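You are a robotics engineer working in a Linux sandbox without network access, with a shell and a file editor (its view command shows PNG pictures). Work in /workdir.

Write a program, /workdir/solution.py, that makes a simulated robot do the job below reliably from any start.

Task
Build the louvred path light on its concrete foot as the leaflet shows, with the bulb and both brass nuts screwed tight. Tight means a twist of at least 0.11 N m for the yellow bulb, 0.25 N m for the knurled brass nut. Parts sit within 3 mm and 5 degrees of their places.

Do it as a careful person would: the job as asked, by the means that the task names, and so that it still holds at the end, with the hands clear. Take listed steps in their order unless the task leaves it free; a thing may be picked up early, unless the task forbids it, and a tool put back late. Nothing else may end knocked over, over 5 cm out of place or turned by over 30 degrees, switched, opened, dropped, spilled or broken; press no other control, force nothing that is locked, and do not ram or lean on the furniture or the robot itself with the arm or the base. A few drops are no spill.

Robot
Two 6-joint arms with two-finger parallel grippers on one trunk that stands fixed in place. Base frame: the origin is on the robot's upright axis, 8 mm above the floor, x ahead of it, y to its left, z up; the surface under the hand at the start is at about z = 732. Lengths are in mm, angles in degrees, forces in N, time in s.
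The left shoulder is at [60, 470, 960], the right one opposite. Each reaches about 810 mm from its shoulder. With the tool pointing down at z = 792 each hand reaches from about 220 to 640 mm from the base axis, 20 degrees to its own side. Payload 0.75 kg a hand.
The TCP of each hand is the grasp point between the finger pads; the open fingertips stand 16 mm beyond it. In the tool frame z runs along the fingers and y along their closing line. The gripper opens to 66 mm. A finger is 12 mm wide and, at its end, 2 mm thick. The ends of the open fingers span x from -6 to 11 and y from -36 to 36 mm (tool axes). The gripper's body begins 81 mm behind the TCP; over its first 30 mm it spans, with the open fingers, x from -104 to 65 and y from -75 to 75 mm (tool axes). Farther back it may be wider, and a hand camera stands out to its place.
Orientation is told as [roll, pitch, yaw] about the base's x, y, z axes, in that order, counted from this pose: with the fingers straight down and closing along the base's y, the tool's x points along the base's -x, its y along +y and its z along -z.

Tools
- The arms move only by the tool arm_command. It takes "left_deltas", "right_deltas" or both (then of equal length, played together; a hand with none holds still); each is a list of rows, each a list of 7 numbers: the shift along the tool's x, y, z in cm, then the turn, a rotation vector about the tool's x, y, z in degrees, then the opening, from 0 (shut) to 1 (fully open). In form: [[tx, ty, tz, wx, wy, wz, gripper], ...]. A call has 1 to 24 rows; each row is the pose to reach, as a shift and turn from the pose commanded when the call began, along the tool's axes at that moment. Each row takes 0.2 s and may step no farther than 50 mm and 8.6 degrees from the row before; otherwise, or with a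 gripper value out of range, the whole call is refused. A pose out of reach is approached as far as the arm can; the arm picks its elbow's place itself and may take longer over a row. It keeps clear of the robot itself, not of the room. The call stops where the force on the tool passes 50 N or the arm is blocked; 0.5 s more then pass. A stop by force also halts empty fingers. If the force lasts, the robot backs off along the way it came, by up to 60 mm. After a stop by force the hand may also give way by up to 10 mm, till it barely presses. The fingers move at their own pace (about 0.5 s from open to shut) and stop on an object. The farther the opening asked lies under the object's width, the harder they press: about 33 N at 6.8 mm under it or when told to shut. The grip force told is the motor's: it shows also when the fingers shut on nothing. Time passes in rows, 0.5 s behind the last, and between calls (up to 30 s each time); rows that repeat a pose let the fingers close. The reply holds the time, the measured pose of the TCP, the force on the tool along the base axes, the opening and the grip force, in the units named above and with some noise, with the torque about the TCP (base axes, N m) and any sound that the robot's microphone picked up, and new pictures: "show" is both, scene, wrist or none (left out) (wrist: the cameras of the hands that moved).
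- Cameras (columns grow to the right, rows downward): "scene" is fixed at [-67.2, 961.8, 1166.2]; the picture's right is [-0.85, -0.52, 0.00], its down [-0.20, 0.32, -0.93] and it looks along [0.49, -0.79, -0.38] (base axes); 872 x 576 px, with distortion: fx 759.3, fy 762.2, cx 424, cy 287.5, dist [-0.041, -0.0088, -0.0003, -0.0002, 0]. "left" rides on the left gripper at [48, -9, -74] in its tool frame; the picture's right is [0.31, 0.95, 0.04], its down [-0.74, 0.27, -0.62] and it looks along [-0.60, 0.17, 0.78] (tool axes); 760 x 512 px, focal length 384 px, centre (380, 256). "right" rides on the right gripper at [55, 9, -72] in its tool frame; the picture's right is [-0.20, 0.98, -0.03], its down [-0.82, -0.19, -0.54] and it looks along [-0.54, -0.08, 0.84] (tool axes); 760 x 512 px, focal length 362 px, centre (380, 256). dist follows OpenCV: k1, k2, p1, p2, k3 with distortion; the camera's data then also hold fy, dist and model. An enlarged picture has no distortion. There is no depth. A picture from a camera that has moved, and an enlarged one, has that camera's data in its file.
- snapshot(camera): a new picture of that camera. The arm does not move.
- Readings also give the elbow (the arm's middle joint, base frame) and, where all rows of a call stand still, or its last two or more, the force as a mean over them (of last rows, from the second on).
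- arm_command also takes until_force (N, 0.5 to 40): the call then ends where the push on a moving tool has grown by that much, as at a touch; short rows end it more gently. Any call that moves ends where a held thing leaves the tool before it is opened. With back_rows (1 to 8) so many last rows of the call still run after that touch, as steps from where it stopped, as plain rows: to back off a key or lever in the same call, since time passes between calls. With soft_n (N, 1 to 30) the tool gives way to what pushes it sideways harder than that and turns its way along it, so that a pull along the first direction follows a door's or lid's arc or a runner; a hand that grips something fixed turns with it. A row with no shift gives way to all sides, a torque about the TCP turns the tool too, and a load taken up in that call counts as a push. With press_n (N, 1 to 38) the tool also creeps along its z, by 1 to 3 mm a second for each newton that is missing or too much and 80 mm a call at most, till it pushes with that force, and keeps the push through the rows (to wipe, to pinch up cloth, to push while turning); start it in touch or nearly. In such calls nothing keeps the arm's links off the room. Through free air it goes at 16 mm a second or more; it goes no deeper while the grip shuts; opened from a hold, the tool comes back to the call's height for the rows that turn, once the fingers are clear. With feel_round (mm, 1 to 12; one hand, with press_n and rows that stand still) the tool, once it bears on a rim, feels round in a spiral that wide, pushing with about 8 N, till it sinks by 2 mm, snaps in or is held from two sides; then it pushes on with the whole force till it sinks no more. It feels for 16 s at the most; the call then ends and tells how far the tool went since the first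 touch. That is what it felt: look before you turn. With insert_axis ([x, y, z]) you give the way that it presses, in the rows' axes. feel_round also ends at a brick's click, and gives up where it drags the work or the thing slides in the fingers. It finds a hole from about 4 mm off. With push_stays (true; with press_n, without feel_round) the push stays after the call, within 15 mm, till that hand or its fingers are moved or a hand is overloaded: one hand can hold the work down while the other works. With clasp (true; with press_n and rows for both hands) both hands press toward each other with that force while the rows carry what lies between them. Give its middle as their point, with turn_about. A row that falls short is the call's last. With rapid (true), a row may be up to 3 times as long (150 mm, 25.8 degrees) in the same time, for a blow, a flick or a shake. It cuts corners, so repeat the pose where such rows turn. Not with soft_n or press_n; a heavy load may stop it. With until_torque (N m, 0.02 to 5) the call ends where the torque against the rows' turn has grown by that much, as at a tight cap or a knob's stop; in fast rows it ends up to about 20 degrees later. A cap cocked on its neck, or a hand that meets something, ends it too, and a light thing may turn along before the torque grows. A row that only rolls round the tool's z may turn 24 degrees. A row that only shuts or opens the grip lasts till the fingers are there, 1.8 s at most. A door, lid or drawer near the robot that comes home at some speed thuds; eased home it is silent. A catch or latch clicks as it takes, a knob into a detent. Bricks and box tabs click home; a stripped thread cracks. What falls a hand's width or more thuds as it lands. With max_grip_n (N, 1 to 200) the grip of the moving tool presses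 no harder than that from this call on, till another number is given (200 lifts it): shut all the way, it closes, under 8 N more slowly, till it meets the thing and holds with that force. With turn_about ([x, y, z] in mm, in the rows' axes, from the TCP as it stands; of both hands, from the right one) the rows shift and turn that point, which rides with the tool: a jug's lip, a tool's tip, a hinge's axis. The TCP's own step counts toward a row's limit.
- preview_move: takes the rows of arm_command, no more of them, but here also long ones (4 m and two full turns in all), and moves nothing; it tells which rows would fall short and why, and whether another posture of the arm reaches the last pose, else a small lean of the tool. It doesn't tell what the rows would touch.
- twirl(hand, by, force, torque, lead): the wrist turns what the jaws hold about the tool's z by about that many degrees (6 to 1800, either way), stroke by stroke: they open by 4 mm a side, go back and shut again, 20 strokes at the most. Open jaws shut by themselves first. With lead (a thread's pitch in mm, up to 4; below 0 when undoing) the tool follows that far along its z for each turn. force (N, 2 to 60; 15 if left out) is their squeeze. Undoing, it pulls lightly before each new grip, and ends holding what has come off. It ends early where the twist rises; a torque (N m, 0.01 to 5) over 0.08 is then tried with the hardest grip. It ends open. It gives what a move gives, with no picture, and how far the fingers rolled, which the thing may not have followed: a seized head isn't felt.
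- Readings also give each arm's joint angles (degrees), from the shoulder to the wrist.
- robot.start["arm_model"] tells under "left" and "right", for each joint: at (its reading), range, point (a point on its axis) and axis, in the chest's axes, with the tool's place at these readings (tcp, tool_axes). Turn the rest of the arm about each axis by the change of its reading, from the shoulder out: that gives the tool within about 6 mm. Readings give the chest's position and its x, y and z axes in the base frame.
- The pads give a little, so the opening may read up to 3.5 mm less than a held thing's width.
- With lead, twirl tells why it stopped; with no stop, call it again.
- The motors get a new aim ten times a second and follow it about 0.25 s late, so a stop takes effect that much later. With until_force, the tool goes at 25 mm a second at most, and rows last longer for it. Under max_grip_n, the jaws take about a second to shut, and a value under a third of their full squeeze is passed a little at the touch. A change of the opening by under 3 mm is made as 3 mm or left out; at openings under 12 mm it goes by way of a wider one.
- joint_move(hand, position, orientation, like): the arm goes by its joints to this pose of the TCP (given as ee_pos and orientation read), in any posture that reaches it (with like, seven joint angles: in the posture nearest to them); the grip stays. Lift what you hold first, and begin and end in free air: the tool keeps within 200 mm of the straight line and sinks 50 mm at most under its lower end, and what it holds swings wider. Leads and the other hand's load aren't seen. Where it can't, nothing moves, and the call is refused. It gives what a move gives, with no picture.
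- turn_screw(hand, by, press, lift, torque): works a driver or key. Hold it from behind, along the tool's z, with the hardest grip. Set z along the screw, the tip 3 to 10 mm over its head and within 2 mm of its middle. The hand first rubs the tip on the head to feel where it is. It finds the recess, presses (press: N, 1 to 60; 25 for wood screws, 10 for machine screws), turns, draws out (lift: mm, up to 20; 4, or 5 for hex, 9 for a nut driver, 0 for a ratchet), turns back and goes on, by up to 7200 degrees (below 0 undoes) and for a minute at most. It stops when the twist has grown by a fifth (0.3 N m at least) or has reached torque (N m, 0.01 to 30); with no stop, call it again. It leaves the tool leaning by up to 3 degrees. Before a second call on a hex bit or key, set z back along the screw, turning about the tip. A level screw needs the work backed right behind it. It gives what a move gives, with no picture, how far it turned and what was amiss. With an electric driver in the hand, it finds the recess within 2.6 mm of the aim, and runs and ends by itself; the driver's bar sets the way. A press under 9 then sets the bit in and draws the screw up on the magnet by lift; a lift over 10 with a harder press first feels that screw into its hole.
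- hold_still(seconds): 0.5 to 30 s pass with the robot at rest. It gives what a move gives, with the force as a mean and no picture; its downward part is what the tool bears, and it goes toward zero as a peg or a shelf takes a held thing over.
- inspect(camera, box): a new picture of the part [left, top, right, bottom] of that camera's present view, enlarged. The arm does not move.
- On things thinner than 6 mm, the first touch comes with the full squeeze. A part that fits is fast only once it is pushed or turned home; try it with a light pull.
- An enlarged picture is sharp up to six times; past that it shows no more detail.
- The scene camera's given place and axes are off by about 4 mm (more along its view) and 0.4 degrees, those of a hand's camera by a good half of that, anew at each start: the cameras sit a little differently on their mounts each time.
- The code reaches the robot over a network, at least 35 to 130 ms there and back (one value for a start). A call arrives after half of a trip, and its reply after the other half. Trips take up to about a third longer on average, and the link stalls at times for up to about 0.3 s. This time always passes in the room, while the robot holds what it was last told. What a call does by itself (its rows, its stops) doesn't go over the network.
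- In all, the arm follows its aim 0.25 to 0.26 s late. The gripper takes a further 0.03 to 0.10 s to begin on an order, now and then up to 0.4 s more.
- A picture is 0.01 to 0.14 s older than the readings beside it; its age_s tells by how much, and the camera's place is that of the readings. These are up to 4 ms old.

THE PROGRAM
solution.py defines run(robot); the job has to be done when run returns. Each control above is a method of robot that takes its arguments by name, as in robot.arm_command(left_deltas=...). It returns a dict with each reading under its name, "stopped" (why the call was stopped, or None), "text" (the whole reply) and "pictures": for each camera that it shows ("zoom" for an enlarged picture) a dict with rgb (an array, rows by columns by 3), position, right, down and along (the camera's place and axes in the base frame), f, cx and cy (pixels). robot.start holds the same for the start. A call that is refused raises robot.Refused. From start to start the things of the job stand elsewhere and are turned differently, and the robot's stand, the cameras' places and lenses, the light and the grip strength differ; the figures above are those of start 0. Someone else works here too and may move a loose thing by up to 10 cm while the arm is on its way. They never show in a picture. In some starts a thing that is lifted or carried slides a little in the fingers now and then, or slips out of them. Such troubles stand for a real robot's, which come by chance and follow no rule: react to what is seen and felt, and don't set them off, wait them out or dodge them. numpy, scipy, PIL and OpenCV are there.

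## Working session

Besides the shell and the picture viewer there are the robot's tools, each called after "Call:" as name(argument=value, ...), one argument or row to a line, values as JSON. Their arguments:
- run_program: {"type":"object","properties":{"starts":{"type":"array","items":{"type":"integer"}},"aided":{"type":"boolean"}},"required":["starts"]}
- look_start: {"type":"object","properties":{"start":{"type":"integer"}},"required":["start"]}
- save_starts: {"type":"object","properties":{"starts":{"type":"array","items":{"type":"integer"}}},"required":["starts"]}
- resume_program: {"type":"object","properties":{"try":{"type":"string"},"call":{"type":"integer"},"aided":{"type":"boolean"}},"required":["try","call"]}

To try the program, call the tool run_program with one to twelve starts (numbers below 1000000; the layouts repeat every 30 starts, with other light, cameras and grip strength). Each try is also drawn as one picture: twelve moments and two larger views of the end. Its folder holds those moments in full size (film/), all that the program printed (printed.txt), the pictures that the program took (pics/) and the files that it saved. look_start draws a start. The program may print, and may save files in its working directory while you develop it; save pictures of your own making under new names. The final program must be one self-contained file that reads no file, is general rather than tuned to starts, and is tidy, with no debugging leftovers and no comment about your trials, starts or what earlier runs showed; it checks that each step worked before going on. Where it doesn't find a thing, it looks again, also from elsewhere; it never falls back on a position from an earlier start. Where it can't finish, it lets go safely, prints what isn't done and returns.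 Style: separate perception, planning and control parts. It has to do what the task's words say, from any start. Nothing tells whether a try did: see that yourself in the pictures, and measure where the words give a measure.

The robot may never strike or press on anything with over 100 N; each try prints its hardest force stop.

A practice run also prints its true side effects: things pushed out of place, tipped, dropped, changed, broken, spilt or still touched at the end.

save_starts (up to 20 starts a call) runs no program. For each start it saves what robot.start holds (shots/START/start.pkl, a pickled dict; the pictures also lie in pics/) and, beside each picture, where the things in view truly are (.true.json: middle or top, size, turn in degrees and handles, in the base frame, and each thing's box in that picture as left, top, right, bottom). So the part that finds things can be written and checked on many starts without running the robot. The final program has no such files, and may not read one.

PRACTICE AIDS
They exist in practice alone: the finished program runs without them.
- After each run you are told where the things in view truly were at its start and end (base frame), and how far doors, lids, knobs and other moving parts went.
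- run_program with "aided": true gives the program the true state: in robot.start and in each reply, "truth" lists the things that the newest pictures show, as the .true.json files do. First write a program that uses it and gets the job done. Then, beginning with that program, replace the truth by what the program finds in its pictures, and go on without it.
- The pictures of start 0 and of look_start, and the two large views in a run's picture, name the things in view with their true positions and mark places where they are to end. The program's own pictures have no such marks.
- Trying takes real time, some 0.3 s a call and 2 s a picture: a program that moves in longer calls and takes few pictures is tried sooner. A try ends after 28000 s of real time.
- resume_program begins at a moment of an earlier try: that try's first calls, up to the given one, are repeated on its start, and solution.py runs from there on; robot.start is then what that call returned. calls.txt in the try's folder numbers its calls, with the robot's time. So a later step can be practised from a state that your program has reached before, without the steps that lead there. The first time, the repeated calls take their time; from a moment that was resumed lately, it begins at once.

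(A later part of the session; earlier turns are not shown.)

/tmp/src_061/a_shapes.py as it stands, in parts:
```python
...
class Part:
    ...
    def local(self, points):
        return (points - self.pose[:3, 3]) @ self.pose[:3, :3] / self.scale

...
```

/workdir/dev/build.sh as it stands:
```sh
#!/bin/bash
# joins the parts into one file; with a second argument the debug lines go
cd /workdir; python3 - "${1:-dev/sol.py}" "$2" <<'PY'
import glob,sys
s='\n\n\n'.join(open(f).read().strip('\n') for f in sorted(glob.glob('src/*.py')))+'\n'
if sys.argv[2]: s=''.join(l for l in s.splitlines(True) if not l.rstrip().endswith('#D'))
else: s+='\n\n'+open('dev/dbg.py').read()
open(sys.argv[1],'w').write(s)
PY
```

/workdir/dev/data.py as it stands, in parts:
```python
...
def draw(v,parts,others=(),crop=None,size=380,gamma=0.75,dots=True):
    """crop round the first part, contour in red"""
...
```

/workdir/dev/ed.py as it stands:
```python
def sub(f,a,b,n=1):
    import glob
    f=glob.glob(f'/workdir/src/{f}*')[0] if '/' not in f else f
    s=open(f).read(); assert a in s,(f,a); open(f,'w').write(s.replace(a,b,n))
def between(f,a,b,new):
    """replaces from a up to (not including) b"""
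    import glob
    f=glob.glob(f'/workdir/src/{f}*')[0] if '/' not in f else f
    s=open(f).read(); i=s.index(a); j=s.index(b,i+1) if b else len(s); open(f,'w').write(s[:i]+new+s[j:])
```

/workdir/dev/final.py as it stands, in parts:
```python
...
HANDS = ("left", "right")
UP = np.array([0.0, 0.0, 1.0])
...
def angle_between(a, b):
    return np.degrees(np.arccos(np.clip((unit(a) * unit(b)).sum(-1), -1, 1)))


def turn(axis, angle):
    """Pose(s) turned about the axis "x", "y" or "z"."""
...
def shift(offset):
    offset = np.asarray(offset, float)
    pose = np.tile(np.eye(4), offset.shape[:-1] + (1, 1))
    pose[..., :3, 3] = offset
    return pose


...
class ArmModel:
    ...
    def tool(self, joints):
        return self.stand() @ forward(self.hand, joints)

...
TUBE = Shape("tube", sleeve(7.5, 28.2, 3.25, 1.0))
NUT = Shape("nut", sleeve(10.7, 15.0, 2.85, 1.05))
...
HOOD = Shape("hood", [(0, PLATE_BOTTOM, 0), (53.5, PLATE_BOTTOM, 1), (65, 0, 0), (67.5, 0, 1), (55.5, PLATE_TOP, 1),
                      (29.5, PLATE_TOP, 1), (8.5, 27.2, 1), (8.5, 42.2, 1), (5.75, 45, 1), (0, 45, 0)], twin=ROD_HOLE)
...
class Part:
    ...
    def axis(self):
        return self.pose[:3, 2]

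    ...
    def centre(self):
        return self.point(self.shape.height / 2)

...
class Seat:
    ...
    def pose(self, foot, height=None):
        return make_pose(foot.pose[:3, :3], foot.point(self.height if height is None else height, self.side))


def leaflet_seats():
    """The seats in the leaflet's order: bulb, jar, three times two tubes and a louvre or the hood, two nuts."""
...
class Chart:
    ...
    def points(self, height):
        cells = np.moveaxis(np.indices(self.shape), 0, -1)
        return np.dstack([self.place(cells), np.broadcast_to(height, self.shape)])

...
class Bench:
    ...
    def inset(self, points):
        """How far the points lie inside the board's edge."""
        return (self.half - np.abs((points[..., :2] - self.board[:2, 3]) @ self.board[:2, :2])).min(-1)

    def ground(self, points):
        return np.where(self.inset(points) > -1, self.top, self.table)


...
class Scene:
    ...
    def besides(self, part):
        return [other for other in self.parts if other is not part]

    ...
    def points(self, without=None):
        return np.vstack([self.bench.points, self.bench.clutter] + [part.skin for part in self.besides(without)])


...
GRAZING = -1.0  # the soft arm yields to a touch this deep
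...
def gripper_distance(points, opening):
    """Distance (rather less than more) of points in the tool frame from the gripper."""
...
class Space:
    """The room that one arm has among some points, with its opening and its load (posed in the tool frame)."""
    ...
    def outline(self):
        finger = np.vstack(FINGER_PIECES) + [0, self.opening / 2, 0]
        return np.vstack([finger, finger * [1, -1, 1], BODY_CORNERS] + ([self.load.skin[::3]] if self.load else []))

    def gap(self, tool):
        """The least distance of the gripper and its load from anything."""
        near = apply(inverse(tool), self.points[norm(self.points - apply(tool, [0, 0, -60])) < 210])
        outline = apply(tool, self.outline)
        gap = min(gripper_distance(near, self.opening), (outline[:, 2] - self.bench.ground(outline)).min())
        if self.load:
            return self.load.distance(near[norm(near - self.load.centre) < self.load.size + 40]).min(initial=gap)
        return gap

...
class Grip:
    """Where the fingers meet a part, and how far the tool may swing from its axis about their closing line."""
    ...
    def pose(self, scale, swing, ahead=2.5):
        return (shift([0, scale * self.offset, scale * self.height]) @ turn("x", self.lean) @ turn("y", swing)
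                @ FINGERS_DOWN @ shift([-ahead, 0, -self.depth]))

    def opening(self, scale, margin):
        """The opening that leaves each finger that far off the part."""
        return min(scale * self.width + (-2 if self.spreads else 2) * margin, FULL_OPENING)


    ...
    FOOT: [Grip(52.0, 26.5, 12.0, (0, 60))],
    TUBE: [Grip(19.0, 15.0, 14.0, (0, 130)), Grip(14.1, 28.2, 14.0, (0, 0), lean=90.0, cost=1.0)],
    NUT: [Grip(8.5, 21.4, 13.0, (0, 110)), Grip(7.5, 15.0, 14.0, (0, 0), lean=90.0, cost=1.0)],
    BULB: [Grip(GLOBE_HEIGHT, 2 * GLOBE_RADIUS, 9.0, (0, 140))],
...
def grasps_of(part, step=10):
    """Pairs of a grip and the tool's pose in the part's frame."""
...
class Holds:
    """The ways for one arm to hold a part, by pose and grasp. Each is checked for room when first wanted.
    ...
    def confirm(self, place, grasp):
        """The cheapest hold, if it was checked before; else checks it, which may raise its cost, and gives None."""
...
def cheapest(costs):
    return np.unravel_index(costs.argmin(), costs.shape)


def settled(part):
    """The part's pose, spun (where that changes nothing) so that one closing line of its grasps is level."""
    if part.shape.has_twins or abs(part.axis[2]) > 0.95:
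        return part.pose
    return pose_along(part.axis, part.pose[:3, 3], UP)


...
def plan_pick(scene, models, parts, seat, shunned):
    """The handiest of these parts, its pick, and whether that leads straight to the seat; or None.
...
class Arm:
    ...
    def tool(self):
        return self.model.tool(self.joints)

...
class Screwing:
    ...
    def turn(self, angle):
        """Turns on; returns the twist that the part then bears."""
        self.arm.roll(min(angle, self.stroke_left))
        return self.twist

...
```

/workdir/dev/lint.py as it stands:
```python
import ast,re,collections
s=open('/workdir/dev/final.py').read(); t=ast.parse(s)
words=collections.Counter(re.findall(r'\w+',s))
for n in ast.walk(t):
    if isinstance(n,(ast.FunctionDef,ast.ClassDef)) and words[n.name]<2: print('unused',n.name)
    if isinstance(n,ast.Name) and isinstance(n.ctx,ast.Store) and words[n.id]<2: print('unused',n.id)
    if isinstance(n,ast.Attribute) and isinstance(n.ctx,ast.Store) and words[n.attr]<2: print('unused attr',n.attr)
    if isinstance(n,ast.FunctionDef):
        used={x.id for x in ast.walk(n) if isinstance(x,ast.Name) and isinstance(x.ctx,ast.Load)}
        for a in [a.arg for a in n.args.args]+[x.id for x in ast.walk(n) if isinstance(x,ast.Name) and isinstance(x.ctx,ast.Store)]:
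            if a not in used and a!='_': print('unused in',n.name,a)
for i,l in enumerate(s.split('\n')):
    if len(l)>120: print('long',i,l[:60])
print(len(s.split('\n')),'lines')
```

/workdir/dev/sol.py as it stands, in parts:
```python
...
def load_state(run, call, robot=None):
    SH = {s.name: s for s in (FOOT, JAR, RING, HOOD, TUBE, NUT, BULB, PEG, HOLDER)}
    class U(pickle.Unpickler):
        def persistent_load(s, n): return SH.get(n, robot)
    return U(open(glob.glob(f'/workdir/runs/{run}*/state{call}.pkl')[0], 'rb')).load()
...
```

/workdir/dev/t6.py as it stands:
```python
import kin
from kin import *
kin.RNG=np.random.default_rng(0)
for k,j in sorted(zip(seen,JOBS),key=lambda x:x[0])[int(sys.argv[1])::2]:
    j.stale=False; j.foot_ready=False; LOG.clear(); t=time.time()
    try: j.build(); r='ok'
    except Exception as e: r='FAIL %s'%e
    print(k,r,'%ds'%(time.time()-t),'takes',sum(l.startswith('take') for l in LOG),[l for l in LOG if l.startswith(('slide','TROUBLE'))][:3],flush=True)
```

Call:
run_program(
  starts=[50,51,52,53,54],
)

```text
start 50: the program ran to its end; ended at 1848 s after 1556 calls; force stops 0; side effects: none; picture: runs/068_start50/film.png
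truly, at the start (base frame, mm): concrete lamp foot middle [566.0, -57.0, 816.0], turned 21.0 degrees; tinted lamp jar middle [488.0, 104.0, 789.0], turned 176.0 degrees; white spacer tube middle [281.0, -52.0, 746.0], turned -59.0 degrees; white spacer tube middle [292.0, -285.0, 758.0], turned 29.0 degrees; green louvre ring middle [412.0, 298.0, 752.0], turned 87.0 degrees; white spacer tube middle [309.0, -350.0, 739.0], turned -21.0 degrees; white spacer tube middle [351.0, 3.0, 758.0], turned 30.0 degrees; green louvre ring middle [588.0, 259.0, 752.0], turned -133.0 degrees; white spacer tube middle [377.0, -338.0, 758.0], turned 18.0 degrees; white spacer tube middle [252.0, -241.0, 758.0], turned 173.0 degrees; black lamp hood middle [485.0, -235.0, 767.0], turned -148.0 degrees; yellow bulb middle [432.0, 147.0, 758.0], turned 41.0 degrees; knurled brass nut middle [312.0, -111.0, 751.0], turned -6.0 degrees; knurled brass nut middle [372.0, -276.0, 751.0], turned 180.0 degrees; path light board middle [459.0, -16.0, 744.0], turned -104.0 degrees; red work t-shirt middle [722.0, -411.0, 775.0], its own corners (two of the hem, then the upper outer ends) [[737.0, -318.0, 735.0], [737.0, -426.0, 733.0], [617.0, -301.0, 744.0], [797.0, -359.0, 733.0]], the middle of its top edge [663.0, -510.0, 736.0], 12% lying open
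truly, at the end (base frame, mm): concrete lamp foot middle [455.0, 162.0, 816.0], turned -11.0 degrees; green louvre ring middle [455.0, 162.0, 806.0], turned -11.0 degrees; green louvre ring middle [455.0, 162.0, 839.0], turned 168.0 degrees; black lamp hood middle [455.0, 161.0, 886.0], turned 169.0 degrees; knurled brass nut middle [411.0, 171.0, 888.0], turned 57.0 degrees; knurled brass nut middle [499.0, 153.0, 888.0], turned -132.0 degrees; red work t-shirt middle [722.0, -411.0, 775.0], its own corners (two of the hem, then the upper outer ends) [[737.0, -318.0, 735.0], [737.0, -426.0, 733.0], [617.0, -301.0, 744.0], [797.0, -359.0, 733.0]], the middle of its top edge [663.0, -510.0, 736.0], 12% lying open; black lamp holder middle [709.0, 533.0, 761.0], turned -79.0 degrees; black lamp holder middle [722.0, 463.0, 761.0], turned -79.0 degrees
The path light is built; the bulb and both nuts are tight.

start 51: the program ran to its end; ended at 1460 s after 1320 calls; force stops 0; side effects: none; picture: runs/068_start51/film.png
truly, at the start (base frame, mm): concrete lamp foot middle [480.0, 69.0, 825.0], turned 0.0 degrees; tinted lamp jar middle [622.0, 207.0, 798.0], turned 113.0 degrees; white spacer tube middle [302.0, -131.0, 767.0], turned -101.0 degrees; white spacer tube middle [431.0, 234.0, 767.0], turned -157.0 degrees; green louvre ring middle [416.0, 450.0, 761.0], turned 115.0 degrees; white spacer tube middle [412.0, -50.0, 767.0], turned -58.0 degrees; white spacer tube middle [373.0, -95.0, 767.0], turned -116.0 degrees; green louvre ring middle [604.0, 387.0, 761.0], turned 40.0 degrees; white spacer tube middle [346.0, 27.0, 767.0], turned 68.0 degrees; white spacer tube middle [332.0, 75.0, 767.0], turned 48.0 degrees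; black lamp hood middle [532.0, -118.0, 776.0], turned -94.0 degrees; yellow bulb middle [547.0, 170.0, 767.0], turned -154.0 degrees; knurled brass nut middle [332.0, -106.0, 760.0], turned -16.0 degrees; knurled brass nut middle [402.0, -204.0, 760.0], turned 73.0 degrees; path light board middle [467.0, 98.0, 753.0], turned -96.0 degrees
truly, at the end (base frame, mm): concrete lamp foot middle [416.0, 138.0, 825.0], turned -7.0 degrees; tinted lamp jar middle [416.0, 138.0, 837.0], turned 126.0 degrees; green louvre ring middle [417.0, 137.0, 848.0], turned -7.0 degrees; green louvre ring middle [416.0, 138.0, 815.0], turned -6.0 degrees; black lamp hood middle [415.0, 137.0, 895.0], turned -7.0 degrees; knurled brass nut middle [371.0, 144.0, 897.0], turned 153.0 degrees; knurled brass nut middle [461.0, 132.0, 897.0], turned -70.0 degrees; black lamp holder middle [698.0, 554.0, 770.0], turned -50.0 degrees; black lamp holder middle [744.0, 499.0, 770.0], turned -50.0 degrees
The path light is built; the bulb and both nuts are tight.

start 52: the program ran to its end; ended at 1238 s after 862 calls; force stops 0; side effects: none; picture: runs/068_start52/film.png
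truly, at the start (base frame, mm): concrete lamp foot middle [420.0, 106.0, 815.0], turned -82.0 degrees; tinted lamp jar middle [530.0, 128.0, 789.0], turned 85.0 degrees; white spacer tube middle [601.0, 40.0, 741.0], turned 90.0 degrees; white spacer tube middle [458.0, 189.0, 760.0], turned 8.0 degrees; green louvre ring middle [312.0, 330.0, 754.0], turned 10.0 degrees; white spacer tube middle [303.0, 56.0, 760.0], turned -56.0 degrees; white spacer tube middle [477.0, -220.0, 760.0], turned -155.0 degrees; green louvre ring middle [535.0, 346.0, 754.0], turned -10.0 degrees; white spacer tube middle [303.0, 102.0, 760.0], turned -65.0 degrees; white spacer tube middle [384.0, -257.0, 748.0], turned 68.0 degrees; black lamp hood middle [551.0, -85.0, 768.0], turned 50.0 degrees; yellow bulb middle [284.0, 159.0, 763.0], turned -122.0 degrees; knurled brass nut middle [414.0, -150.0, 753.0], turned -178.0 degrees; knurled brass nut middle [416.0, -212.0, 753.0], turned -157.0 degrees; path light board middle [417.0, 91.0, 746.0], turned -84.0 degrees
truly, at the end (base frame, mm): concrete lamp foot middle [390.0, 150.0, 815.0], turned -80.0 degrees; tinted lamp jar middle [389.0, 149.0, 828.0], turned 31.0 degrees; white spacer tube middle [601.0, 40.0, 741.0], turned 90.0 degrees; green louvre ring middle [389.0, 149.0, 806.0], turned -81.0 degrees; white spacer tube middle [398.0, 106.0, 829.0], turned -150.0 degrees; green louvre ring middle [390.0, 149.0, 838.0], turned -80.0 degrees; white spacer tube middle [397.0, 106.0, 798.0], turned -47.0 degrees; white spacer tube middle [382.0, 192.0, 861.0], turned 20.0 degrees; black lamp hood middle [550.0, -85.0, 768.0], turned 50.0 degrees; knurled brass nut middle [413.0, -150.0, 753.0], turned -178.0 degrees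; knurled brass nut middle [416.0, -212.0, 753.0], turned -157.0 degrees; black lamp holder middle [484.0, 642.0, 763.0], turned -70.0 degrees; black lamp holder middle [461.0, 706.0, 763.0], turned -70.0 degrees; amber bulb middle [561.0, 670.0, 765.0], turned -70.0 degrees; four-hole block middle [508.0, 687.0, 743.0], turned -70.0 degrees; amber bulb middle [537.0, 734.0, 765.0], turned -70.0 degrees
Stopped because the tube cannot be grasped. Not done: tube, hood, nut, nut.

start 53: the program ran to its end; ended at 1425 s after 1289 calls; force stops 0; side effects: none; picture: runs/068_start53/film.png
truly, at the start (base frame, mm): concrete lamp foot middle [529.0, 119.0, 824.0], turned -64.0 degrees; tinted lamp jar middle [366.0, 132.0, 798.0], turned 15.0 degrees; white spacer tube middle [561.0, -239.0, 757.0], turned -5.0 degrees; white spacer tube middle [387.0, 267.0, 769.0], turned -84.0 degrees; green louvre ring middle [378.0, 418.0, 763.0], turned -150.0 degrees; white spacer tube middle [499.0, -26.0, 769.0], turned -173.0 degrees; white spacer tube middle [651.0, 272.0, 750.0], turned 98.0 degrees; green louvre ring middle [605.0, 431.0, 759.0], turned 89.0 degrees; white spacer tube middle [434.0, 237.0, 769.0], turned -111.0 degrees; white spacer tube middle [396.0, -78.0, 769.0], turned 91.0 degrees; black lamp hood middle [639.0, -103.0, 777.0], turned -125.0 degrees; yellow bulb middle [631.0, 120.0, 771.0], turned 39.0 degrees; knurled brass nut middle [388.0, -150.0, 762.0], turned 164.0 degrees; knurled brass nut middle [497.0, -185.0, 762.0], turned 29.0 degrees; path light board middle [498.0, 115.0, 755.0], turned -82.0 degrees
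truly, at the end (base frame, mm): concrete lamp foot middle [486.0, 344.0, 824.0], turned -67.0 degrees; tinted lamp jar middle [485.0, 344.0, 837.0], turned 43.0 degrees; white spacer tube middle [502.0, 303.0, 870.0], turned 89.0 degrees; white spacer tube middle [502.0, 304.0, 807.0], turned -114.0 degrees; green louvre ring middle [486.0, 345.0, 815.0], turned -67.0 degrees; white spacer tube middle [502.0, 304.0, 838.0], turned -23.0 degrees; white spacer tube middle [469.0, 385.0, 838.0], turned 120.0 degrees; green louvre ring middle [485.0, 344.0, 847.0], turned 113.0 degrees; black lamp hood middle [484.0, 345.0, 893.0], turned -68.0 degrees; yellow bulb middle [486.0, 344.0, 828.0], turned -46.0 degrees; knurled brass nut middle [469.0, 385.0, 895.0], turned 55.0 degrees; knurled brass nut middle [502.0, 304.0, 895.0], turned -42.0 degrees; amber bulb middle [607.0, 622.0, 774.0], turned -99.0 degrees; four-hole block middle [571.0, 663.0, 752.0], turned -99.0 degrees; amber bulb middle [619.0, 690.0, 774.0], turned -99.0 degrees
The path light is built; the bulb and both nuts are tight.

start 54: the program ran to its end; ended at 1575 s after 1442 calls; force stops 0; side effects: none; picture: runs/068_start54/film.png
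truly, at the start (base frame, mm): concrete lamp foot middle [609.0, -66.0, 820.0], turned -75.0 degrees; tinted lamp jar middle [606.0, 70.0, 795.0], turned 79.0 degrees; white spacer tube middle [332.0, 147.0, 766.0], turned -77.0 degrees; white spacer tube middle [311.0, -122.0, 755.0], turned 157.0 degrees; green louvre ring middle [340.0, 291.0, 760.0], turned 61.0 degrees; white spacer tube middle [352.0, -174.0, 766.0], turned -24.0 degrees; white spacer tube middle [509.0, 187.0, 766.0], turned -26.0 degrees; green louvre ring middle [596.0, 297.0, 760.0], turned 119.0 degrees; white spacer tube middle [490.0, 53.0, 766.0], turned -166.0 degrees; white spacer tube middle [325.0, 117.0, 766.0], turned 145.0 degrees; black lamp hood middle [563.0, -261.0, 774.0], turned 32.0 degrees; yellow bulb middle [312.0, -18.0, 758.0], turned -167.0 degrees; knurled brass nut middle [335.0, -225.0, 759.0], turned 160.0 degrees; knurled brass nut middle [429.0, -222.0, 759.0], turned -106.0 degrees; path light board middle [467.0, 35.0, 752.0], turned -88.0 degrees
truly, at the end (base frame, mm): concrete lamp foot middle [441.0, 143.0, 820.0], turned -84.0 degrees; tinted lamp jar middle [441.0, 144.0, 832.0], turned -7.0 degrees; green louvre ring middle [441.0, 144.0, 811.0], turned -85.0 degrees; white spacer tube middle [444.0, 101.0, 864.0], turned -51.0 degrees; white spacer tube middle [437.0, 186.0, 803.0], turned 9.0 degrees; green louvre ring middle [441.0, 142.0, 842.0], turned 95.0 degrees; white spacer tube middle [445.0, 100.0, 803.0], turned -83.0 degrees; white spacer tube middle [445.0, 101.0, 833.0], turned 118.0 degrees; black lamp hood middle [440.0, 144.0, 886.0], turned 96.0 degrees; knurled brass nut middle [445.0, 101.0, 888.0], turned 178.0 degrees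; knurled brass nut middle [436.0, 186.0, 888.0], turned 73.0 degrees; black lamp holder middle [543.0, 571.0, 769.0], turned -115.0 degrees; amber bulb middle [615.0, 538.0, 771.0], turned -115.0 degrees; black lamp holder middle [572.0, 632.0, 769.0], turned -115.0 degrees; four-hole block middle [591.0, 586.0, 750.0], turned -115.0 degrees; amber bulb middle [643.0, 599.0, 771.0], turned -115.0 degrees
The path light is built; the bulb and both nuts are tight.
```

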